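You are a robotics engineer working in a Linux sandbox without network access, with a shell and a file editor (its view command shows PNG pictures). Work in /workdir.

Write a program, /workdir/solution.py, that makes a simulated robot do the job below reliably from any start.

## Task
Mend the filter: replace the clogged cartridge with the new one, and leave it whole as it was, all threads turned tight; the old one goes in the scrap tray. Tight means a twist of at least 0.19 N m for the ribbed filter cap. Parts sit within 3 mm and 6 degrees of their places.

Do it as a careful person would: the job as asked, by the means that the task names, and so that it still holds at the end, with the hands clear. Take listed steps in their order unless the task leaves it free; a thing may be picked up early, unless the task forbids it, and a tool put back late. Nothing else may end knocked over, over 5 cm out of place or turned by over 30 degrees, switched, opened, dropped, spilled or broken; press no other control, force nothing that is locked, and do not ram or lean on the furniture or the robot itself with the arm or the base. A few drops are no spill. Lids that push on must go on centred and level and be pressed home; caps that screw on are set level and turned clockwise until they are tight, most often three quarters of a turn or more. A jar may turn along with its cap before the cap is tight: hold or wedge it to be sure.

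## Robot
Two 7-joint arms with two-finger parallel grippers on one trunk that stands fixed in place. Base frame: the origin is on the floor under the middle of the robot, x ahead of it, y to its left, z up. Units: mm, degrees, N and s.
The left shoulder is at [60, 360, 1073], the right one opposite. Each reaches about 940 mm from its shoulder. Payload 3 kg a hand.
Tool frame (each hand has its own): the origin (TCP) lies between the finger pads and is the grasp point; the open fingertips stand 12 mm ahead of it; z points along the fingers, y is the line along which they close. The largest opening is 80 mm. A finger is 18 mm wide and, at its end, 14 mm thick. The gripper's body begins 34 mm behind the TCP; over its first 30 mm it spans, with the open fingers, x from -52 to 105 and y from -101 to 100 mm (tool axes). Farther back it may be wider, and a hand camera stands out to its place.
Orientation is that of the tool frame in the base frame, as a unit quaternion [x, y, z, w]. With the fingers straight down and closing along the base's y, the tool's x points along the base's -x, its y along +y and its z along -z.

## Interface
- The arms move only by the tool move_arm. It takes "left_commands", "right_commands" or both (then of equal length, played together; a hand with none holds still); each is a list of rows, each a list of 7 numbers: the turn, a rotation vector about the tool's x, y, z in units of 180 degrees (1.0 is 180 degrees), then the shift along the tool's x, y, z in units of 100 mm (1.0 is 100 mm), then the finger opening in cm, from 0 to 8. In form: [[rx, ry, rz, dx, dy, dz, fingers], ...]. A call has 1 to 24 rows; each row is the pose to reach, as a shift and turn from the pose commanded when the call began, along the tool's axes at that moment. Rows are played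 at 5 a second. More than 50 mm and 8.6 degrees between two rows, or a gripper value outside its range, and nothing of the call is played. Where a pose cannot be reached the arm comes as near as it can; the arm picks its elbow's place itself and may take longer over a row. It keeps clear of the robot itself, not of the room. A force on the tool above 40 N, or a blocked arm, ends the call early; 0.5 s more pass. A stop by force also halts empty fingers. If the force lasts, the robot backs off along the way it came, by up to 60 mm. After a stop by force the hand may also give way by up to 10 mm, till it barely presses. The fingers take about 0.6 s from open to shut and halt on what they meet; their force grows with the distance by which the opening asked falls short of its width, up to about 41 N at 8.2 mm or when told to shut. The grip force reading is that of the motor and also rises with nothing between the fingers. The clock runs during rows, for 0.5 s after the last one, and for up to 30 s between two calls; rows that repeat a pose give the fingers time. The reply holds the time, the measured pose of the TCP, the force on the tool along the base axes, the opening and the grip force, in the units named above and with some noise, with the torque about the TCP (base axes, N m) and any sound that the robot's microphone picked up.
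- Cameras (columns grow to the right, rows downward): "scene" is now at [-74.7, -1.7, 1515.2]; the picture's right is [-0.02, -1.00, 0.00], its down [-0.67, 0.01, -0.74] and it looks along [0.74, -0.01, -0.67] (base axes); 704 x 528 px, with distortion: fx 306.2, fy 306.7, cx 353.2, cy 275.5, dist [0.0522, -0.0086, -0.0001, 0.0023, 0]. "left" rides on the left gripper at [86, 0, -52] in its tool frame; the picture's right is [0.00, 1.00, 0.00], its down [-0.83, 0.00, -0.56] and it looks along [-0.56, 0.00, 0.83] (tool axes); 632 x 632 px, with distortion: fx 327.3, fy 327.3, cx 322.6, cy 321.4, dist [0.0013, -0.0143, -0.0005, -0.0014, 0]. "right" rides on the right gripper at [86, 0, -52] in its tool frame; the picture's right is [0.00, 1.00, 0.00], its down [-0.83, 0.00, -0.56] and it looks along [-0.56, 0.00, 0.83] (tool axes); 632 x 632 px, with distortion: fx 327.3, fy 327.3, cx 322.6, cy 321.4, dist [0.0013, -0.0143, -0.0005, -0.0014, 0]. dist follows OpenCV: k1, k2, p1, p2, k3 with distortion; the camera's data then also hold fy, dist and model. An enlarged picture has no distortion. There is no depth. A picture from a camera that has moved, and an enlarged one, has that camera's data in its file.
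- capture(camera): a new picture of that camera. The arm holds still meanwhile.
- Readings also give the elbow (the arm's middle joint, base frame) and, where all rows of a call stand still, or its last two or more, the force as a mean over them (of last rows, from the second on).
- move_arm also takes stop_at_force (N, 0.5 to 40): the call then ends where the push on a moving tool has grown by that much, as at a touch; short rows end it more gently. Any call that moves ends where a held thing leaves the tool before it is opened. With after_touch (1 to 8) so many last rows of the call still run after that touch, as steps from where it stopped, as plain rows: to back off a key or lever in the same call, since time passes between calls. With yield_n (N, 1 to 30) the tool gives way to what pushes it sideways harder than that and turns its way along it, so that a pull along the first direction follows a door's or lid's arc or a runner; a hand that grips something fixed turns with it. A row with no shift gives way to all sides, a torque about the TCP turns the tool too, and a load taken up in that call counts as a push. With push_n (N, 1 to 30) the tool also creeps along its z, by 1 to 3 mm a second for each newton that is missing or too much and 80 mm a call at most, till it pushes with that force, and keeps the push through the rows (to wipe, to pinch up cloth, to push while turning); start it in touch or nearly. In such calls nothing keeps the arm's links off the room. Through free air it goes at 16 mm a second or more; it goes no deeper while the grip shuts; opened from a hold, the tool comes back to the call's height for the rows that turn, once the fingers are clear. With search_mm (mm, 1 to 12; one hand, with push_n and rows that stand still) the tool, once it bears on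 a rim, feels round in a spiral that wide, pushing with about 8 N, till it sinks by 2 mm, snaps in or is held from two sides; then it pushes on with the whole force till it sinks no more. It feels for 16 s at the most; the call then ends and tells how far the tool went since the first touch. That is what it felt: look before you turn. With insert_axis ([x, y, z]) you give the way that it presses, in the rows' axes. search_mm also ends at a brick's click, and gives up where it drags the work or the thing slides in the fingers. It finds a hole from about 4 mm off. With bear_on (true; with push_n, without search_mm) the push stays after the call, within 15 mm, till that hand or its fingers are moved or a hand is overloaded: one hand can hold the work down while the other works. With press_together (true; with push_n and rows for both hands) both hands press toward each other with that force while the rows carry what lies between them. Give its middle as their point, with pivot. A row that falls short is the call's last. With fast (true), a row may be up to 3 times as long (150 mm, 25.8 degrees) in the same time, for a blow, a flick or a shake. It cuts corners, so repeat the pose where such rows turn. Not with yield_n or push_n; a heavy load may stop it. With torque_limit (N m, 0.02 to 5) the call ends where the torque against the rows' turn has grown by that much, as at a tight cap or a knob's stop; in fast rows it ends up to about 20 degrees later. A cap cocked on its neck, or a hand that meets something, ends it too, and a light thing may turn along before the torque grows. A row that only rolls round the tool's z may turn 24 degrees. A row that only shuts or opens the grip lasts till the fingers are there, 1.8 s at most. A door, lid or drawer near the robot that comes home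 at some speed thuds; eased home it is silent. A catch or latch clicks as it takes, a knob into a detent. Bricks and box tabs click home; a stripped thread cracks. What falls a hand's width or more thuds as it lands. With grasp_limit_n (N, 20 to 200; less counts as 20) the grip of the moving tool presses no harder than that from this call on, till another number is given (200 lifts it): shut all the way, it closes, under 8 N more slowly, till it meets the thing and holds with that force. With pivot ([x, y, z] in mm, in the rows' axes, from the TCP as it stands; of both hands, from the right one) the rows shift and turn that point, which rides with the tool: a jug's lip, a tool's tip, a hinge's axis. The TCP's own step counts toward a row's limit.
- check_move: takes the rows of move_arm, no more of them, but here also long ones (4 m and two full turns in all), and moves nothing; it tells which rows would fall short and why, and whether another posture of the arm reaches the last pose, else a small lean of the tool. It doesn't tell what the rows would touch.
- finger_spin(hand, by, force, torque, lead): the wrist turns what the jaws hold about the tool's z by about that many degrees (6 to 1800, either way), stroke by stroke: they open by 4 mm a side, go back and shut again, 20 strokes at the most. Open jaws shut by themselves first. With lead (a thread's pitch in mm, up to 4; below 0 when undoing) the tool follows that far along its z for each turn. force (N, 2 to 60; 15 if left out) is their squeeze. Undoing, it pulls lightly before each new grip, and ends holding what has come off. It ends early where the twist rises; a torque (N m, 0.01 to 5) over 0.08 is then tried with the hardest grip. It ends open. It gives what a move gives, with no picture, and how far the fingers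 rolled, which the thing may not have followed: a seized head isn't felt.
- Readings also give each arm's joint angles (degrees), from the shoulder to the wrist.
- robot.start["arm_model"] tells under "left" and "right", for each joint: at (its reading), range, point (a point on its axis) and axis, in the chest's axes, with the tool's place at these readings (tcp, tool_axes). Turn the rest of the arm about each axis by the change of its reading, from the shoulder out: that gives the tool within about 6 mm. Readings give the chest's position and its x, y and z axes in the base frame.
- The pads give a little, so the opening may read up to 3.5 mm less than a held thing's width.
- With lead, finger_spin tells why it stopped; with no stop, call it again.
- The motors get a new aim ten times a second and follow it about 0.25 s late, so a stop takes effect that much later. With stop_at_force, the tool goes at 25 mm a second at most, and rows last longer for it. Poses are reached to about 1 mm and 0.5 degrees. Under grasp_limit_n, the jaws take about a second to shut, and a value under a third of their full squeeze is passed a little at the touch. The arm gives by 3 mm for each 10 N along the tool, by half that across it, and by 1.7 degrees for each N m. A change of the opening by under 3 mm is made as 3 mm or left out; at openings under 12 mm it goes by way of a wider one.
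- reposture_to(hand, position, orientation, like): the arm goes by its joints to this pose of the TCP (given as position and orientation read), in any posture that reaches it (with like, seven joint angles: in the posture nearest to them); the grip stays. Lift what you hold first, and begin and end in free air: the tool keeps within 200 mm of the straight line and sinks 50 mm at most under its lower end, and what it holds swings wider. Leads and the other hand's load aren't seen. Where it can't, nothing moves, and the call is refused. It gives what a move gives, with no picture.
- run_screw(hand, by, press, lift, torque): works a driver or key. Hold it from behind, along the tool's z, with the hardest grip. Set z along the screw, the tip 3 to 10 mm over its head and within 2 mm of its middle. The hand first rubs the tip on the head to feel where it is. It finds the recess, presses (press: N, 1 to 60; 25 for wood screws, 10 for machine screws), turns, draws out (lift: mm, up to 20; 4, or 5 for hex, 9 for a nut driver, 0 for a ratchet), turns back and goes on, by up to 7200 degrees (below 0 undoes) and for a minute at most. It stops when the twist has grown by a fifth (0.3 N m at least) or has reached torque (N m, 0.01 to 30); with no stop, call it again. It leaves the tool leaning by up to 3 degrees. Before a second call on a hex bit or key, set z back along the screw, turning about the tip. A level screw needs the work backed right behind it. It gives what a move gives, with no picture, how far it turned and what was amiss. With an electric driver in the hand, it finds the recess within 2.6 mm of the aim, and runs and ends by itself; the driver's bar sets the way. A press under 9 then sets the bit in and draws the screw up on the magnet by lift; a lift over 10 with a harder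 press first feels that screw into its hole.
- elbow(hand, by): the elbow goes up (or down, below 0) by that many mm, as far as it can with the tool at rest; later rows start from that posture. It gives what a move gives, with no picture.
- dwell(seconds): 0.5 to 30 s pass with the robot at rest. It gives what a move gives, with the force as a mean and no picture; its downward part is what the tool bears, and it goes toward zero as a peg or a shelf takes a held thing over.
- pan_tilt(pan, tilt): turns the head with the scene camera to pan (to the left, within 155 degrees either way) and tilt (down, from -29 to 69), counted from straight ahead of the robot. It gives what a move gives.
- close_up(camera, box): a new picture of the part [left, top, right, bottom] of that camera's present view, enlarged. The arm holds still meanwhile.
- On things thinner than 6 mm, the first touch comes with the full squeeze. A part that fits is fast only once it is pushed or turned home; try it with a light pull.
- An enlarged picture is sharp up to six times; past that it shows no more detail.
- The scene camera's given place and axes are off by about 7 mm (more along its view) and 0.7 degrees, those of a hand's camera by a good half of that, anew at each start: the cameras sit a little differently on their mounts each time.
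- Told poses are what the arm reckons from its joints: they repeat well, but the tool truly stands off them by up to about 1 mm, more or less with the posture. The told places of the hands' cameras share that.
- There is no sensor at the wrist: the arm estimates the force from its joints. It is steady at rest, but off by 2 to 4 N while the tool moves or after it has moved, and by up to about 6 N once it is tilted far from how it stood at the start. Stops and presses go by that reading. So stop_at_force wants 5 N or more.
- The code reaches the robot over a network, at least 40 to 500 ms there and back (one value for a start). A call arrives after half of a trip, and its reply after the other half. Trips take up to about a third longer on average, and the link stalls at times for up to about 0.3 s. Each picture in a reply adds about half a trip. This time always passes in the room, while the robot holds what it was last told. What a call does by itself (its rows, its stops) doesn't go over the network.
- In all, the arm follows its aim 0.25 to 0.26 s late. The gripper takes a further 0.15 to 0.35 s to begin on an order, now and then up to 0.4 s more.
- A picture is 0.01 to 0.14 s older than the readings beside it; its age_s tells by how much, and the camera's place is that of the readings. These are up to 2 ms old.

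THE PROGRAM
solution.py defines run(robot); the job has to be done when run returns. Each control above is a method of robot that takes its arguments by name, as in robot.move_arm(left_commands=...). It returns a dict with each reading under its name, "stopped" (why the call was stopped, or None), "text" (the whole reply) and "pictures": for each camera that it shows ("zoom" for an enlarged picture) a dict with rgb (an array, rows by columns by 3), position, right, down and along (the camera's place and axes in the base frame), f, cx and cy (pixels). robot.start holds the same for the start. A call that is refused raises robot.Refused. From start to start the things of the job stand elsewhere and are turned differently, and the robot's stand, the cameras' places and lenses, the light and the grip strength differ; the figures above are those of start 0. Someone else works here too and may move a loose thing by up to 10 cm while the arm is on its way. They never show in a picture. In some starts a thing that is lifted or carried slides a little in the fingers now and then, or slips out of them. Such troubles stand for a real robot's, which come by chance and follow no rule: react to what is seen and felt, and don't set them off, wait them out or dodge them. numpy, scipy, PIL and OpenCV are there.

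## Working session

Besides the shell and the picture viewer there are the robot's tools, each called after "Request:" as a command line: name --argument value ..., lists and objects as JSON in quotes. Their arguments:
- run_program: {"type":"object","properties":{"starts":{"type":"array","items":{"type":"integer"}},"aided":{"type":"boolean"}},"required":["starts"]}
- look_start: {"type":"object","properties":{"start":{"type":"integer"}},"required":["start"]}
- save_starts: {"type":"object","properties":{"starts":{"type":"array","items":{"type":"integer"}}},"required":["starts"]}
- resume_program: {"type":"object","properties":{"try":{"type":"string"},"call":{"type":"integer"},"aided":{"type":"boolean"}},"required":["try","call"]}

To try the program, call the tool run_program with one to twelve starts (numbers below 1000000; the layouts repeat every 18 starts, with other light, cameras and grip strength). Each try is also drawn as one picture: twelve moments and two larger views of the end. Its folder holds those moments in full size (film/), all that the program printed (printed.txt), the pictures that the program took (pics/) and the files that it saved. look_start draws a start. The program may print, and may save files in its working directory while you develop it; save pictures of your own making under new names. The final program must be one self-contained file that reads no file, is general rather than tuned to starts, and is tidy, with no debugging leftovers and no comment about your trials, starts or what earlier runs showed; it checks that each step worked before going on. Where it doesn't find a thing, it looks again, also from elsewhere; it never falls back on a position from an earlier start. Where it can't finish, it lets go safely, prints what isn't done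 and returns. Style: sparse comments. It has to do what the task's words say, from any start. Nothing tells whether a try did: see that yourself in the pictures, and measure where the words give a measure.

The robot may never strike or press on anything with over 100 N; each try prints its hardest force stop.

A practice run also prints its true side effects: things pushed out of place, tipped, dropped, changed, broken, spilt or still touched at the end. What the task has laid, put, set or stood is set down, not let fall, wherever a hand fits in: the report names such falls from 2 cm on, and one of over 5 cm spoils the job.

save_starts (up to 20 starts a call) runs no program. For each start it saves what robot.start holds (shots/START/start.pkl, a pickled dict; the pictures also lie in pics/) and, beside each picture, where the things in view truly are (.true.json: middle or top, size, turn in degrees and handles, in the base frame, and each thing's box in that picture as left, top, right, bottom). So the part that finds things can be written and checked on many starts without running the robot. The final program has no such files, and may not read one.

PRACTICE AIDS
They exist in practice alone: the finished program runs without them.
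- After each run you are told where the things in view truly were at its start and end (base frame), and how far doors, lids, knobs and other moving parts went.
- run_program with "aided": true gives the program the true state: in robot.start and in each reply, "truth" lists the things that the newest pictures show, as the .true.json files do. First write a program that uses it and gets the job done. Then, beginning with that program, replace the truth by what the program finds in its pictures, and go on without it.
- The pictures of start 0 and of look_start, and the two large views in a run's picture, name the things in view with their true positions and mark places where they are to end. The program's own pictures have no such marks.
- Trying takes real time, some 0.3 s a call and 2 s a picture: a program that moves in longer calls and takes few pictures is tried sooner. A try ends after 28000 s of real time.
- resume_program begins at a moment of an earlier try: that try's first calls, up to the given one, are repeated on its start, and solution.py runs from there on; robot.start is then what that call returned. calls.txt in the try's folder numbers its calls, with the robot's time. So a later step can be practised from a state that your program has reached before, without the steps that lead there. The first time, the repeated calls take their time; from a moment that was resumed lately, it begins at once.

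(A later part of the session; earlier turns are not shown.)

View /tmp/m.png

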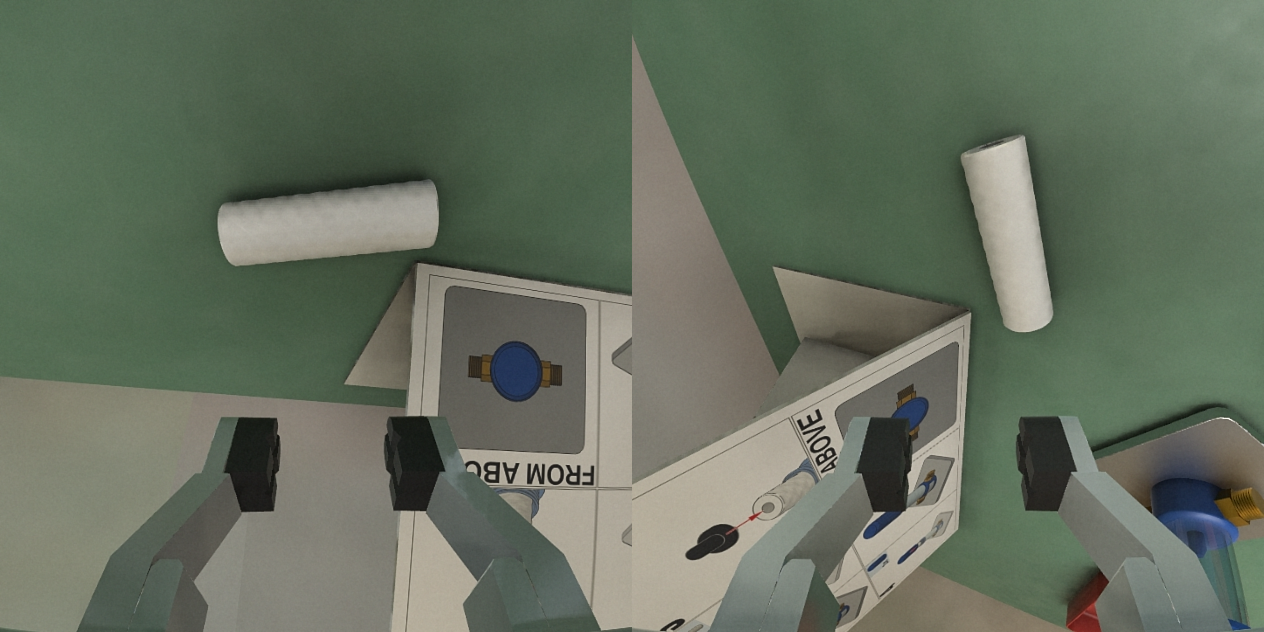

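```bash
cd /workdir/dev; ls; wc -l *.py; cat build.sh; cat a_head.py b_shapes.py
```

```text
a_head.py
b_shapes.py
build.sh
c_vision.py
calls.py
colstat.py
d_arm.py
e_world.py
elb.py
f_hands.py
g_job.py
kin.py
lv.py
mont.py
q5.py
slides.py
slip.py
sub.py
t1.py
t2.py
t3.py
t4.py
t5.py
tv.py
x1.py
x2.py
x_cfg.py
x_drop.py
xlib.py
z_dev.py
   49 a_head.py
  111 b_shapes.py
  234 c_vision.py
   11 calls.py
   16 colstat.py
  145 d_arm.py
  204 e_world.py
   11 elb.py
  414 f_hands.py
  299 g_job.py
   27 kin.py
   42 lv.py
   12 mont.py
   11 q5.py
   24 slides.py
   12 slip.py
    7 sub.py
   18 t1.py
   36 t2.py
   14 t3.py
   12 t4.py
   10 t5.py
   18 tv.py
   37 x1.py
   17 x2.py
    3 x_cfg.py
   31 x_drop.py
   48 xlib.py
   56 z_dev.py
 1929 total
#!/bin/sh
# build.sh [dev|final]
cd /workdir/dev
if [ "$1" = final ]; then
  cat a_head.py b_shapes.py c_vision.py d_arm.py e_world.py f_hands.py g_job.py | python3 strip.py > ../solution.py
else
  cat a_head.py b_shapes.py c_vision.py d_arm.py e_world.py f_hands.py g_job.py z_dev.py $2 > ../solution.py
fi
python3 -m py_compile ../solution.py && wc -l ../solution.py
"""Replaces the clogged cartridge of the washer filter. Units: mm, degrees, N."""
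import itertools
import math
from collections import Counter, namedtuple

import cv2
import numpy as np
from scipy.spatial.transform import Rotation

UP = np.array([0.0, 0.0, 1.0])
norm = np.linalg.norm


def unit(v):
    return v / np.maximum(norm(v, axis=-1, keepdims=True), 1e-9)


def turn(vector):
    return Rotation.from_rotvec(vector, degrees=True).as_matrix()


def angle(a, b):
    return math.degrees(math.acos(np.clip(a @ b, -1, 1)))


def frame(axis):
    """Axes with z along the given one and y level."""
    y = unit(np.cross(UP, axis)) if norm(axis[:2]) > 1e-4 else np.array([0.0, 1.0, 0.0])
    return np.column_stack([np.cross(y, axis), y, axis])


def swing(a, b):
    """The shortest rotation vector that takes direction a to b."""
    return unit(np.cross(a, b)) * angle(a, b)


def pointing(yaw, tilt=0.0):
    """Tool axes with the fingers down, leaning by tilt toward the direction yaw."""
    return turn(UP * yaw) @ turn([0, -tilt, 0]) @ np.diag([-1.0, 1.0, -1.0])


def ramp(x, low, high):
    return np.clip((x - low) / (high - low), 0, 1)


class Trouble(Exception):
    """A step did not work out and has to be tried afresh."""


# ---------------------------------------------------------------- shapes

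class Shape:
    """A round solid made of pieces: (colour, outline as (radius, height) pairs).
    leans: the angles from upright at which it can rest on a table."""

    def __init__(self, name, leans, *pieces):
        self.name, self.leans = name, leans
        self.members = {self: 0.0}
        self.pieces = [(colour, np.array(line, float)) for colour, line in pieces]
        self.corners = np.vstack([line for _, line in self.pieces])
        self.radius, self.height = self.corners.max(0)
        self.section = np.zeros((int(self.height * 4) + 24, int(self.radius * 4) + 24), np.uint8)
        for _, line in self.pieces:
            cv2.fillPoly(self.section, [np.int32(np.round(line * 4) + [0, 12])], 1)
        self.section = cv2.erode(self.section, np.ones((5, 5), np.uint8)) > 0

    def under(self, other, height):
        """This shape and another that stands on it at that height, taken as one."""
        both = Shape(self.name, (0,), *self.pieces, *[(c, line + [0, height]) for c, line in other.pieces])
        both.members = {**self.members, other: height}
        return both


class Part(namedtuple("Part", "shape foot axis")):
    """A shape somewhere in the room."""

    def point(self, height):
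        return self.foot + height * self.axis

    @property
    def middle(self):
        return self.point(self.shape.height / 2)

    @property
    def top(self):
        return self.point(self.shape.height)

    @property
    def lean(self):
        return angle(self.axis, UP)

    def shifted(self, shift):
        return self._replace(foot=self.foot + shift)

    def flipped(self):
        return Part(self.shape, self.top, -self.axis)

    def carrying(self, shape, height):
        return Part(shape, self.point(height), self.axis)

    def surface(self):
        """A few points all over the outside."""
        a = np.arange(0, 6.2, np.pi / 6)
        ring = np.column_stack([np.cos(a), np.sin(a)]) @ frame(self.axis).T[:2] * self.shape.radius
        return np.vstack([self.point(h) + ring for h in np.linspace(0, self.shape.height, 4)])

    def contains(self, points):
        d = points - self.foot
        h = d @ self.axis
        r = np.sqrt(np.maximum(np.einsum("...i,...i", d, d) - h * h, 0))
        rows, columns = self.shape.section.shape
        return self.shape.section[np.clip(h * 4 + 12.5, 0, rows - 1).astype(int),
                                  np.minimum(r * 4 + 0.5, columns - 1).astype(int)]

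    def edges(self, eye, spacing):
        """Points on the rims and flanks as seen from eye, with their tangents and colours."""
        axes = frame(self.axis)
        e = (eye - self.foot) @ axes
        bearing, distance = math.atan2(e[1], e[0]), max(math.hypot(e[0], e[1]), 1e-6)
        points, tangents, colours = [], [], []
        for colour, line in self.shape.pieces:
            if colour is None:
                continue
            before = sum(map(len, points))
            for r, h in line[line[:, 0] > 0]:
                a = bearing + np.linspace(0, 2 * np.pi, int(6.3 * r / spacing) + 6, endpoint=False)
                points.append(np.column_stack([r * np.cos(a), r * np.sin(a), np.full_like(a, h)]))
                tangents.append(np.column_stack([-np.sin(a), np.cos(a), 0 * a]))
            for (r0, h0), (r1, h1) in zip(line, line[1:]):
                if h1 - h0 < 3:
                    continue
                cosine = (r0 + (r1 - r0) / (h1 - h0) * (e[2] - h0)) / distance
                for side in (-1, 1) if abs(cosine) < 1 else ():
                    a = bearing + side * math.acos(cosine)
                    p, q = (np.array([r * math.cos(a), r * math.sin(a), h]) for r, h in ((r0, h0), (r1, h1)))
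                    t = np.linspace(0, 1, int((h1 - h0) / spacing) + 3)[1:-1, None]
                    points.append(p + t * (q - p))
                    tangents.append(0 * t + unit(q - p))
            colours += [colour] * (sum(map(len, points)) - before)
        return np.vstack(points) @ axes.T + self.foot, np.vstack(tangents) @ axes.T, np.array(colours)


BLUE, WHITE, BROWN, BLACK, RED, GREEN = range(6)
CARTRIDGE_OUTLINE = [(6.5, 0), (16.8, 0.5), (16.8, 107.3), (6.5, 108.1)]
NEW = Shape("new cartridge", (0, 90), (WHITE, CARTRIDGE_OUTLINE))
OLD = Shape("old cartridge", (0, 90), (BROWN, CARTRIDGE_OUTLINE))
CAP = Shape("cap", (0, 90, 180),
            (BLUE, [(23, 0), (27.1, 0), (27.1, 60), (23.8, 66), (0, 66), (0, 63), (22.9, 63)]))
STOPPER = Shape("stopper", (0, 37, 120, 180),
                (BLACK, [(0, 0), (5.7, 0), (5.7, 8), (16.3, 8.1), (16.2, 12), (7.9, 12.1), (7.8, 26.7), (0, 27)]))
BODY = Shape("filter", (0,),
             (BLUE, [(0, 10), (28.2, 10), (28.2, 40.5), (0, 41)]),
             (None, [(0, 0), (22, 0), (22, 105), (0, 105)]),
             (BLUE, [(19.6, 105.2), (26.8, 105.1), (26.9, 108.9), (22.1, 109), (22.1, 124.7), (20.1, 125.1)]))
# Heights of the parts' feet in the whole filter.
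SEATS = {OLD: 43.0, NEW: 43.0, STOPPER: 143.0, CAP: 109.0}
THREAD, PITCH = 9.0, 3.0
CLOSED = BODY.under(CAP, SEATS[CAP])
```

```bash
cd /workdir/dev; cat c_vision.py d_arm.py
```

```text
# ---------------------------------------------------------------- vision

Edges = namedtuple("Edges", "points normals colours outer")


def sample(image, pixels):
    flat = np.float32(pixels).reshape(-1, pixels.shape[-2], 2)
    values = cv2.remap(image, flat, None, cv2.INTER_LINEAR, borderMode=cv2.BORDER_REPLICATE)
    return values.reshape(pixels.shape[:-1] + image.shape[2:])


class Camera:
    """What is learnt about a camera: how it sits on its mount, and the table's colour in it."""

    def __init__(self, name):
        self.name = name
        self.error = np.zeros(6)
        self.table_colour = None


class View:
    """A picture with its geometry and colour classes. jaws: pose and opening of its hand."""

    def __init__(self, camera, picture, jaws=None):
        self.camera, self.jaws = camera, jaws
        self.told_eye = np.array(picture["position"], float)
        self.told_axes = np.column_stack([picture[k] for k in ("right", "down", "along")])
        self.f = np.array([picture["f"], picture.get("fy", picture["f"])])
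        self.centre = np.array([picture["cx"], picture["cy"]])
        self.dist = picture.get("dist", np.zeros(5))
        rgb = np.float32(picture["rgb"])
        self.size = np.array(rgb.shape[1::-1])
        self.tone = np.sqrt(rgb + 4) * 16
        self.blurred = {}
        smooth = cv2.GaussianBlur(rgb, (0, 0), 0.9) + 4
        u, v = (np.log(smooth[..., k] / smooth[..., 1]) for k in (0, 2))
        greenish = (u < -0.12) & (v < -0.1)
        if camera.table_colour is None or greenish.mean() > 0.1:
            camera.table_colour = np.median(smooth[greenish], 0)
        red, green, blue = camera.table_colour
        u, v = u - math.log(red / green) - 0.24, v - math.log(blue / green) - 0.14
        light = smooth.max(2) / green
        is_blue = ramp(v - u, 0.22, 0.38) * ramp(v, 0.05, 0.2)
        grey = ramp(u, -0.18, -0.1) * ramp(v, -0.35, -0.2) * (1 - is_blue)
        self.classes = np.float32(np.dstack([
            is_blue,
            grey * ramp(u, 0.35, 0.2) * ramp(light, 0.4, 0.6),
            ramp(u, 0.12, 0.28) * ramp(v + 0.45 * u, 0.05, -0.1),
            np.maximum(grey * ramp(u, 0.85, 0.65) * ramp(light, 0.8, 0.6), ramp(smooth.mean(2) / green, 0.3, 0.2)),
            ramp(u, 0.6, 0.8) * ramp(v, -0.55, -0.4),
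            ramp(u, -0.1, -0.16) * ramp(v, 0.05, -0.03)]))

    def pose(self, error=None):
        error = self.camera.error if error is None else error
        return self.told_eye + self.told_axes @ error[:3], self.told_axes @ turn(error[3:])

    @property
    def eye(self):
        return self.pose()[0]

    def project(self, points, error=None):
        eye, axes = self.pose(error)
        c = (points - eye) @ axes
        x, y = (np.clip(c[..., k] / np.maximum(c[..., 2], 1), -1.6, 1.6) for k in (0, 1))
        k1, k2, p1, p2, k3 = self.dist
        r2 = x * x + y * y
        radial = 1 + r2 * (k1 + r2 * (k2 + r2 * k3))
        return np.stack([x * radial + 2 * p1 * x * y + p2 * (r2 + 2 * x * x),
                         y * radial + 2 * p2 * x * y + p1 * (r2 + 2 * y * y)], -1) * self.f + self.centre

    def shows(self, pixels):
        return ((pixels > 2) & (pixels < self.size - 3)).all(-1)

    def scale(self, point):
        """Pixels to the mm at that point."""
        eye, axes = self.pose()
        return self.f[0] / max((point - eye) @ axes[:, 2], 30)

    def soft(self, sigma):
        sigma = 0.6 * 1.2 ** round(math.log(max(sigma / 0.6, 1), 1.2))
        if sigma not in self.blurred:
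            self.blurred = dict(list(self.blurred.items())[-2:])
            self.blurred[sigma] = cv2.GaussianBlur(self.tone, (0, 0), sigma)
        return self.blurred[sigma]

    def in_hand(self, points):
        position, axes, opening = self.jaws
        x, y, z = np.moveaxis((points - position) @ axes, -1, 0)
        y = np.abs(y) - opening / 2
        finger = (abs(x) < 11) & (z < 13) & (y > 0.5) & (y < 17 + 0.8 * np.maximum(-z - 5, 0))
        return finger | ((z < -33) & (abs(x) < 35) & (y < 70))

    def edges(self, part, others=(), spacing=2.5):
        """The part's edges that can be seen here; normals of outer ones point away from it."""
        eye = self.eye
        points, tangents, colours = part.edges(eye, spacing)
        rays = unit(eye - points)
        steps = np.arange(1.0, 125, 1.5)[:, None]
        ahead = points[:, None] + steps * rays[:, None]
        hidden = part.contains(ahead).any(1)
        for other in others:
            hidden |= other.contains(ahead).any(1)
        if self.jaws:
            hidden |= self.in_hand(ahead[:, ::2][:, :25]).any(1)
        points, tangents, colours, rays = (a[~hidden] for a in (points, tangents, colours, rays))
        normals = unit(np.cross(tangents, rays))
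        line = np.arange(-110, 110, 2.0)[:, None] * rays[:, None]

        def covered(offset):
            return part.contains((points + offset * normals)[:, None] + line).any(1)

        plus, minus = covered(2), covered(-2)
        normals[plus] *= -1
        return Edges(points, normals, colours, (plus != minus) & ~covered(0.1))

    def across(self, edges):
        at = self.project(edges.points)
        return at, unit(self.project(edges.points + 0.1 * edges.normals) - at)

    def match(self, edges, shifts, reach):
        """For each shift of the part, how well its outline parts its colour from another."""
        edges = Edges(*(a[edges.outer] for a in edges))
        if len(edges.points) < 8:
            return np.zeros(len(shifts))
        gap = max(reach * self.scale(edges.points.mean(0)), 1.2)
        step = gap * self.across(edges)[1]
        at = self.project(edges.points + shifts[:, None])
        image = self.soft(gap / 2.5)
        contrast = norm(sample(image, at + step) - sample(image, at - step), axis=-1)
        pixels = (np.clip(at + s * step + 0.5, 0, self.size - 1).astype(int) for s in (-1.8, -1, 1))
        deep, inside, outside = (self.classes[p[..., 1], p[..., 0], edges.colours] for p in pixels)
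        seen = self.shows(at)
        merit = np.maximum(deep, inside) * np.maximum(contrast / (contrast + 25), 0.8 * (1 - outside)) * seen
        return merit.sum(1) / np.maximum(seen.sum(1), 0.7 * seen.shape[1])

    def trace(self, edges, reach):
        """The picture's own edges within reach: their pixels, directions and weights."""
        at, normals = self.across(edges)
        if not len(at):
            return at, normals, np.zeros(0)
        width = max(reach * self.scale(edges.points.mean(0)), 1.5)
        offsets = np.linspace(-width, width, 21)
        gap = max(width / 6, 0.7)
        pixels = at[:, None] + offsets[:, None] * normals[:, None]
        along = gap * 1.5 * normals[:, None, ::-1] * [1, -1]
        image = self.soft(gap * 0.8)
        change = sum(sample(image, pixels + k * along + gap * normals[:, None])
                     - sample(image, pixels + k * along - gap * normals[:, None]) for k in (-1, 0, 1))
        strength = norm(change, axis=-1) / 3
        peaks = (strength[:, 1:-1] > strength[:, :-2]) & (strength[:, 1:-1] >= strength[:, 2:])
        best = np.argmax(peaks * strength[:, 1:-1] * np.exp(-(offsets[1:-1] / width) ** 2), 1) + 1
        rows = np.arange(len(at))
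        a, b, c = (strength[rows, best + k] for k in (-1, 0, 1))
        found = offsets[best] + np.clip((a - c) / (2 * np.minimum(a - 2 * b + c, -1e-6)), -0.5, 0.5) * width / 10
        weights = peaks.any(1) * self.shows(at) * ramp(b, 3, 18)
        return at + found[:, None] * normals, normals, weights


def moved(part, change):
    rotation = turn(frame(part.axis)[:, :2] @ change[3:5])
    axis = rotation @ part.axis
    return Part(part.shape, part.middle + change[:3] - axis * part.shape.height / 2, axis), rotation


def fit(views, part, others=(), give=(10, 10, 10, 5, 5), reaches=(3, 2, 1, 0.7), camera=None):
    """Lays the part on the pictures' edges. give: how far its place (mm) and lean (degrees)
    may be off. With camera, that camera's mounting error is found as well."""
    spread = np.r_[give, (4, 4, 4, 0.5, 0.5, 0.5) if camera else ()]
    first, x = part, np.r_[np.zeros(5), camera.error if camera else ()]
    for reach in reaches:
        traces = []
        for view in views:
            edges = view.edges(part, others)
            local = (edges.points - part.middle) @ moved(first, x)[1]
            traces.append((view, local, view.scale(part.middle), *view.trace(edges, reach)))
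        weights = np.concatenate([t[-1] for t in traces])

        def misses(x):
            now, rotation = moved(first, x)
            return np.concatenate([
                ((view.project(local @ rotation.T + now.middle, x[5:] if view.camera is camera else None)
                  - found) * normals).sum(1) / scale for view, local, scale, found, normals, _ in traces])

        for _ in range(4):
            miss = misses(x)
            slopes = np.column_stack([(misses(x + 0.01 * e) - miss) / 0.01 for e in np.eye(len(x))])
            w = weights / (1 + (miss / (0.35 * reach)) ** 2) / reach ** 2
            x = x - np.linalg.solve(slopes.T * w @ slopes + np.diag(spread ** -2.0),
                                    slopes.T * w @ miss + x / spread ** 2)
        part = moved(first, x)[0]
        if camera:
            camera.error = x[5:]
    return part


def merit(view, part, others=(), reach=1.2):
    return view.match(view.edges(part, others), np.zeros((1, 3)), reach)[0]


def mean_merit(views, part, others):
    return np.mean([merit(view, part, others) for view in views])


def likeness(views, part, others):
    """Like merit, but counts the inner edges too: they tell poses with the same outline apart."""
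    return np.mean([merit(view, part, others) + view.trace(view.edges(part, others), 1)[2].mean() / 2
                    for view in views])


def slide(views, part, span, others=(), directions=np.eye(3)[:2]):
    """The part shifted by up to span along the directions to where it matches best."""
    while span > 2.5:
        line = np.linspace(-span, span, 17)
        shifts = np.array(list(itertools.product(line, repeat=len(directions)))) @ directions
        scores = sum(view.match(view.edges(part, others, 4), shifts, max(span / 8, 1.5)) for view in views)
        part = part.shifted(shifts[np.argmax(scores - 1e-4 * norm(shifts, axis=1))])
        span /= 4
    return part


def follow(views, part, others, span, directions):
    """(merit, part): the part where it is expected or, if that matches clearly better, shifted and tilted."""
    def rated(start, give, reaches):
        found = fit(views, start, others, give, reaches)
        return mean_merit(views, found, others), found

    best, shifted = rated(part, (1, 1, 1, 2, 2), (2, 1, 0.7)), slide(views, part, span, others, directions)
    for lean, gain in ((2, 0.05), (12, 0.12)) if span else ():
        other = rated(shifted, (2, 2, 2, lean, lean), (5, 3, 2, 1, 0.7))
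        if other[0] > best[0] + gain:
            best = other
    return best


# ---------------------------------------------------------------- arms

def pose_for(grip, part, axes):
    """The tool pose, close to those axes, that has the part where grip has it in the tool's axes."""
    axes = turn(swing(axes @ grip.axis, part.axis)) @ axes
    return part.foot - axes @ grip.foot, axes


class Arm:
    def __init__(self, robot, side):
        self.robot, self.side = robot, side
        self.model = {k: np.array(v, float) for k, v in robot.start["arm_model"][side].items()}
        self.chest = np.array(robot.start["chest position"], float)
        self.shoulder = self.chest + self.model["point"][0]
        self.wrist_sense = np.sign(self.model["axis"][6] @ self.model["tool_axes"][2])
        self.camera = Camera(side)
        self.opening = 80.0
        self.held = self.held_width = None
        self.read(robot.start)
        self.aim = self.position, self.axes

    def read(self, reply):
        self.position, self.joints, self.torque, self.width, quaternion = (
            np.array(reply[f"{self.side}_{k}"], float)
            for k in ("position", "joint angles", "ft_torque", "grip_width", "orientation"))
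        self.axes = Rotation.from_quat(quaternion).as_matrix()
        return reply

    def bearing(self, point):
        x, y = (point - self.shoulder)[:2]
        return math.degrees(math.atan2(y, x))

    def links(self, joints):
        """The joints' axes and points, and the tool's pose, at those angles."""
        m, rotation, shift, lines = self.model, np.eye(3), self.chest, []
        for axis, point, step in zip(m["axis"], m["point"], turn(unit(m["axis"]) * (joints - m["at"])[:, None])):
            lines.append((rotation @ axis, rotation @ point + shift))
            rotation, shift = rotation @ step, shift + rotation @ (point - step @ point)
        return *np.swapaxes(lines, 0, 1), rotation @ m["tcp"] + shift, rotation @ m["tool_axes"].T

    def forearm(self, joints):
        return np.linspace(*self.links(joints)[1][3:5], 10)

    def solve(self, position, axes):
        """Joint angles for a tool pose, or None where it is not comfortably within reach."""
        m = self.model
        if norm(position - 207 * axes[:, 2] - self.shoulder) > 825:
            return None
        q = m["at"] * [1, 1, 0, 1, 0, 1, 1]
        for _ in range(40):
            spins, points, tool, tool_axes = self.links(q)
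            miss = np.r_[position - tool, 250 * Rotation.from_matrix(axes @ tool_axes.T).as_rotvec()]
            if norm(miss) < 0.5:
                break
            jacobian = np.hstack([np.cross(spins, tool - points), 250 * spins]).T * [1, 1, 0.3, 1, 1, 1, 1]
            step = np.degrees(jacobian.T @ np.linalg.solve(jacobian @ jacobian.T + 100 * np.eye(6), miss))
            step *= [1, 1, 0.3, 1, 1, 1, 1]
            q += step * min(1, 25 / abs(step).max())
        low, high = m["range"].T
        q[6] = (q[6] - low[6] + 16) % 360 + low[6] - 16
        margin = np.array([8, 8, 8, 6, 8, 8, 25])
        return q if norm(miss) < 0.5 and q[3] > 26 and ((q > low + margin) & (q < high - margin)).all() else None

    def play(self, steps, **options):
        """steps: (rotation vector, shift) in the tool's axes. Returns why it stopped, if it did."""
        rows = [[*map(float, np.r_[np.divide(w, 180), np.divide(d, 100)]), self.opening / 10] for w, d in steps]
        reply = self.read(self.robot.move_arm(**{self.side + "_commands": rows}, **options))
        (position, axes), (rotation, shift) = self.aim, steps[-1]
        position, axes = position + axes @ shift, axes @ turn(rotation)
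        trust = 1 if reply["stopped"] or "out of reach" in reply["text"] else 0.3 if norm(shift) > 10 else 0
        self.aim = (position + trust * (self.position - position),
                    axes @ turn(trust * Rotation.from_matrix(axes.T @ self.axes).as_rotvec(degrees=True)))
        if self.held and ("left the tool" in reply["text"] or self.width < self.held_width - 6):
            name, self.held = self.held.shape.name, None
            raise Trouble(f"the {name} slipped out of the fingers")
        if "out of reach" in reply["text"]:
            raise Trouble(f"the {self.side} arm fell short")
        return reply["stopped"]

    def jaws(self, opening, **options):
        if opening > 0:
            self.held = None
        self.opening = float(min(opening, 80))
        self.play([(0 * UP, 0 * UP)] * 2, **options)

    def way(self, position, axes):
        """The swing and the roll to those axes; the roll goes the way that the wrist allows."""
        relative = self.aim[1].T @ axes
        lean = swing(UP, relative[:, 2])
        roll = Rotation.from_matrix(turn(-lean) @ relative).as_rotvec(degrees=True)[2]
        goal = self.solve(position, axes) if abs(roll) > 25 else None
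        if goal is not None:
            roll += 360 * round(((goal[6] - self.joints[6]) * self.wrist_sense - roll) / 360)
        return lean, roll

    def move(self, position, axes=None, step=None, **options):
        """Goes straight to a pose by that many mm a row; by default, more gently with a load."""
        axes, step = self.aim[1] if axes is None else axes, step or (15 if self.held else 30)
        while True:
            shift = (position - self.aim[0]) @ self.aim[1]
            lean, roll = self.way(position, axes)
            rows = max(norm(shift) / step, math.hypot(norm(lean), roll) / 6)
            share = min(1.0, 18 / max(rows, 1), 120 / max(abs(roll), 1))
            t = np.linspace(0, 1, math.ceil(rows * share * 1.2) + 1 + (rows < 1))[1:]
            t = share * (t - np.sin(2 * np.pi * t) / 25)
            steps = [(Rotation.from_matrix(turn(lean * k) @ turn(UP * roll * k)).as_rotvec(degrees=True), shift * k)
                     for k in t]
            stopped = self.play(steps + steps[-1:] * 2, **options)
            if stopped and not options:
                raise Trouble(f"the {self.side} arm was stopped")
            if stopped or share == 1:
                return stopped

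    def rise(self, distance, step=15.0, **options):
        return self.move(self.aim[0] + UP * distance, step=step, **options)

    def straighten(self):
        """Takes the usual posture for the present pose, with the elbow on top."""
        joints = self.solve(*self.aim)
        if joints is not None and abs(joints - self.joints).max() > 3:
            self.read(self.robot.reposture_to(hand=self.side, position=self.aim[0].tolist(), like=joints.tolist(),
                                              orientation=Rotation.from_matrix(self.aim[1]).as_quat().tolist()))
            self.aim = self.position, self.axes

    def roll(self, degrees, advance=0.0, rate=18.0, **options):
        t = np.linspace(0, 1, math.ceil(abs(degrees) / rate) + 1)[1:]
        return self.play([(UP * degrees * k, UP * advance * k) for k in np.r_[t, 1]], **options)

    @property
    def twist(self):
        """The torque with which the tool's clockwise roll is resisted."""
        return -self.torque @ self.axes[:, 2]

    @property
    def load(self):
        return Part(self.held.shape, self.position + self.axes @ self.held.foot, self.axes @ self.held.axis)

    def hold(self, part):
        self.held = Part(part.shape, (part.foot - self.position) @ self.axes, part.axis @ self.axes)

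    def look(self):
        picture = self.robot.capture(camera=self.side)["pictures"][self.side]
        return View(self.camera, picture, (self.position, self.axes, self.width))
```

```bash
cd /workdir/dev; cat e_world.py
```

```text
# ---------------------------------------------------------------- the bench

TRAY, TRAY_FLOOR = np.array([100.0, 75.0, 35.0]), 4.0
CARD = np.array([134.0, 210.0, 265.0])
CELL = 5.0
GRID = np.stack(np.meshgrid(np.arange(250, 1300, CELL), np.arange(-900, 900, CELL), indexing="ij"), -1)
Slab = namedtuple("Slab", "origin axes")


def resting(shape, place, floor, lean=0.0, heading=0.0):
    """The shape with its middle over that place, lying on the floor at that lean."""
    axis = turn(UP * heading) @ turn([0, lean, 0]) @ UP
    r, h = shape.corners.T
    lowest = (h * axis[2] - r * norm(axis[:2])).min()
    return Part(shape, np.r_[place[:2] - axis[:2] * shape.height / 2, floor - lowest], axis)


def from_cylinder(points, foot, axis, radius, height):
    h = (points - foot) @ axis
    r = norm(points - foot - h[..., None] * axis, axis=-1)
    return from_box(np.stack([r - radius, abs(h - height / 2) - height / 2], -1))


def from_box(beyond):
    return norm(np.maximum(beyond, 0), axis=-1) + np.minimum(beyond.max(-1), 0)


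def finger_points(opening):
    return np.array([(x, s * (opening / 2 + y + (0.8 * max(-z - 5, 0) if y else 0)), z) for s in (-1, 1)
                     for x in (-9, 0, 9) for y in (0, 7, 14) for z in (12, 4, -4, -12, -22, -32)])


PALM = np.array([(x, y, z) for x in np.linspace(-52, 105, 12) for z in (-34, -50, -66, -85)
                 for y in np.linspace(-1, 1, 15) * np.interp(x, [35, 105], [101, 26])]
                + [(65 * math.cos(a), 65 * math.sin(a), z) for a in np.arange(0, 6.2, 0.5)
                   for z in (-120, -160, -200, -240)])


class Bench:
    """Where things were last seen, and the room they leave."""

    def __init__(self):
        self.level = 740.0
        self.top = self.free = self.tray = self.card = None
        self.sides = -np.inf, np.inf
        self.parts, self.last_seen, self.missing = {}, {}, set()

    def note(self, part):
        for shape, height in part.shape.members.items():
            self.parts[shape] = self.last_seen[shape] = part.carrying(shape, height)
            self.missing.discard(shape)
        return part

    def forget(self, part):
        for shape in part.shape.members:
            self.parts.pop(shape, None)

    def others(self, part):
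        return [other for shape, other in self.parts.items() if shape not in part.shape.members]

    def whole(self, part):
        """The part together with all that stands on it."""
        shape = part.shape
        for other in self.others(part):
            if norm((other.middle - part.top)[:2]) < 28 and other.foot[2] > part.foot[2] + 20 and (
                    other.top[2] > part.top[2]):
                shape = shape.under(other.shape, (other.foot - part.foot) @ part.axis)
        return part._replace(shape=shape)

    def chart(self, view):
        pixels = view.project(np.dstack([GRID, np.full(GRID.shape[:2], self.level)]))
        green = np.uint8((sample(view.classes[..., GREEN].copy(), pixels) > 0.4) & view.shows(pixels))
        green = cv2.morphologyEx(cv2.medianBlur(green, 3), cv2.MORPH_OPEN, np.ones((3, 3), np.uint8))
        outline = max(cv2.findContours(green, cv2.RETR_EXTERNAL, cv2.CHAIN_APPROX_SIMPLE)[0], key=cv2.contourArea)
        top = cv2.fillConvexPoly(0 * green, cv2.convexHull(outline), 1)
        self.top, self.free = (cv2.distanceTransform(m, cv2.DIST_L2, 5) * CELL for m in (top, green & top))
        self.sides = np.percentile(GRID[top > 0, 1], (1, 99)) + (-70, 70)

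    def find_tray(self, view):
        floor = np.dstack([GRID, np.full(GRID.shape[:2], self.level + TRAY[2] * 0.7)])
        pixels = view.project(floor)
        red = (sample(view.classes[..., RED].copy(), pixels) > 0.5) & view.shows(pixels) & (self.top > 0)
        red = cv2.morphologyEx(np.uint8(red), cv2.MORPH_OPEN, np.ones((2, 2), np.uint8))
        if red.sum() * CELL ** 2 < 1.5 * TRAY[0] * TRAY[1]:
            return False
        centre, size, heading = cv2.minAreaRect(np.float32(GRID[red > 0]))
        if abs(np.sort(size)[::-1] / 2 - TRAY[:2] - 4).max() > 16:
            return False
        self.tray = Slab(np.r_[centre, self.level], turn(UP * (heading + 90 * (size[0] < size[1]))))
        return True

    def find_card(self, view):
        t = np.linspace(0, 1, 24)[:, None]
        corners = [CARD * c for c in ([0, -1, 0], [0, 1, 0], [1, 1, 1], [1, -1, 1])]
        sides = [(corners[0], corners[1], -unit(CARD * [1, 0, 1])),
                 (corners[1], corners[2], [0, 1, 0]), (corners[0], corners[3], [0, -1, 0])]
        points = np.vstack([a + t * (b - a) for a, b, _ in sides])
        normals = np.vstack([0 * t + n for _, _, n in sides])
        places = GRID[::3, ::3][self.top[::3, ::3] > 100]
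        places, headings, reach = np.c_[places, np.full(len(places), self.level)], np.arange(-45, 46, 5), 14
        for _ in range(2):
            tried = []
            for heading in headings:
                axes = turn(UP * heading)
                edges = Edges(points @ axes.T + places.mean(0), normals @ axes.T,
                              np.full(len(points), WHITE), np.ones(len(points), bool))
                scores = view.match(edges, places - places.mean(0), reach)
                tried.append((scores.max(), heading, places[scores.argmax()]))
            score, heading, place = max(tried, key=lambda t: t[0])
            places = place + [(x, y, 0) for x in range(-18, 19, 3) for y in range(-18, 19, 3)]
            headings, reach = heading + np.arange(-4, 5), 5
        if score > 0.35:
            self.card = Slab(place, turn(UP * heading))

    def in_filter(self, part):
        return norm((part.middle - self.parts[BODY].foot)[:2]) < 28

    def in_tray(self, point, margin=0.0):
        if not self.tray:
            return np.zeros(point.shape[:-1], bool)
        return (abs((point - self.tray.origin) @ self.tray.axes)[..., :2] < TRAY[:2] - margin).all(-1)

    def clearance(self, points, ignore=()):
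        """The least distance of the points from the table and from all else."""
        return np.minimum(points[..., 2].min(-1) - self.level + 4, self.distance(points, ignore))

    def distance(self, points, ignore=()):
        """The least distance of the points from what stands on the table and from a wall beside it."""
        gaps = [points[..., 1] - self.sides[0], self.sides[1] - points[..., 1]]
        for shape, part in self.parts.items():
            if shape not in ignore:
                gaps.append(from_cylinder(points, part.foot, part.axis, shape.radius, shape.height))
            if shape is BODY:
                gaps.append(from_cylinder(points, part.foot, UP, 62, 38))
                gaps.append(from_cylinder(points, part.foot, UP, 90, 6))
            # A missing part may hang on the filter.
            if shape is BODY and self.missing:
                gaps.append(from_cylinder(points, part.top, UP, 62, 95))
        if self.tray:
            p = (points - self.tray.origin) @ self.tray.axes
            wall = abs(from_box(abs(p[..., :2]) - TRAY[:2] + 2)) - 4
            gaps.append(from_box(np.stack([wall, p[..., 2] - TRAY[2]], -1)))
        if self.card:
            gaps.append(self.from_card(points) - 5)
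        return np.min(gaps, axis=0).min(-1)

    def from_card(self, points):
        p = (points - self.card.origin) @ self.card.axes
        face = p @ unit(np.array([-CARD[2], 0, CARD[0]]))
        return from_box(np.stack([face, abs(p[..., 1]) - CARD[1], p[..., 2] - CARD[2]], -1))

    def room_for(self, part):
        """Whether no other known thing takes up the part's place."""
        others = [] if BODY in part.shape.members else self.others(part)
        return (all(from_cylinder(part.middle, o.foot, o.axis, o.shape.radius, o.shape.height) > 0 for o in others)
                and (not self.card or self.from_card(part.middle) > -15))

    def free_places(self, near):
        """Places on the bare table, well away from its edge, the nearest first."""
        places, room = GRID[::6, ::6], np.minimum(self.top[::6, ::6] - 30, self.free[::6, ::6] + 15)
        cost = norm(places - near[:2], axis=-1) - 2 * np.minimum(room, 110)
        return places[room > 60][np.argsort(cost[room > 60])]

    def spot(self, view, shape, near=None, leans=None):
        """The best matches, as (merit, part), of the shape resting on the table in this view."""
        places = GRID[self.top > 0]
        if near is not None:
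            places = places[norm(places - near[:2], axis=1) < 150]
        places = np.c_[places, np.zeros(len(places))]
        places[:, 2] = TRAY_FLOOR * self.in_tray(places)
        others = self.others(Part(shape, None, None))
        tint = view.classes[..., shape.pieces[0][0]].copy()
        hits = []
        for lean in leans or shape.leans:
            span = 1 if lean % 180 == 0 else 180 if shape in (NEW, OLD) else 360
            for heading in np.arange(0, span, 1100 / shape.height):
                part = resting(shape, np.zeros(2), self.level, lean, heading)
                shifts = places
                for height in (0.25, 0.8) if shape.height > 120 else (0.3, 0.5, 0.7):
                    pixels = view.project(part.point(height * shape.height) + shifts)
                    i, j = np.clip(pixels + 0.5, 0, view.size - 1).astype(int).T
                    keep = view.shows(pixels) & ((tint[j, i] > 0.3) | (height == 0.25))
                    shifts = shifts[keep]
                squares = shifts[:, 0] // 80 * 100 + shifts[:, 1] // 80
                for square in np.unique(squares):
                    group = shifts[squares == square]
                    here = part.shifted(group.mean(0))
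                    scores = view.match(view.edges(here, spacing=5), group - group.mean(0), 4)
                    hits.append((scores.max(), part.shifted(group[scores.argmax()])))
        found = []
        for score, part in sorted(hits, key=lambda h: -h[0]):
            twins = [p for _, p in found if norm(p.middle - part.middle) < 30]
            if score < 0.3 or len(found) >= 6:
                break
            alike = [p for p in twins if abs(p.lean - part.lean) < 15]
            if len(alike) < 2 and all(angle(p.axis, part.axis) > 50 for p in alike) and (
                    near is not None or len(twins) < 3):
                lean = 8 if part.lean % 180 > 1 else 0.1
                part = fit([view], part, others, (8, 8, 2, lean, lean), (5, 3, 2))
                if self.room_for(part):
                    found.append((merit(view, part, others, 1.5), part))
        return sorted(found, key=lambda f: -f[0])
```

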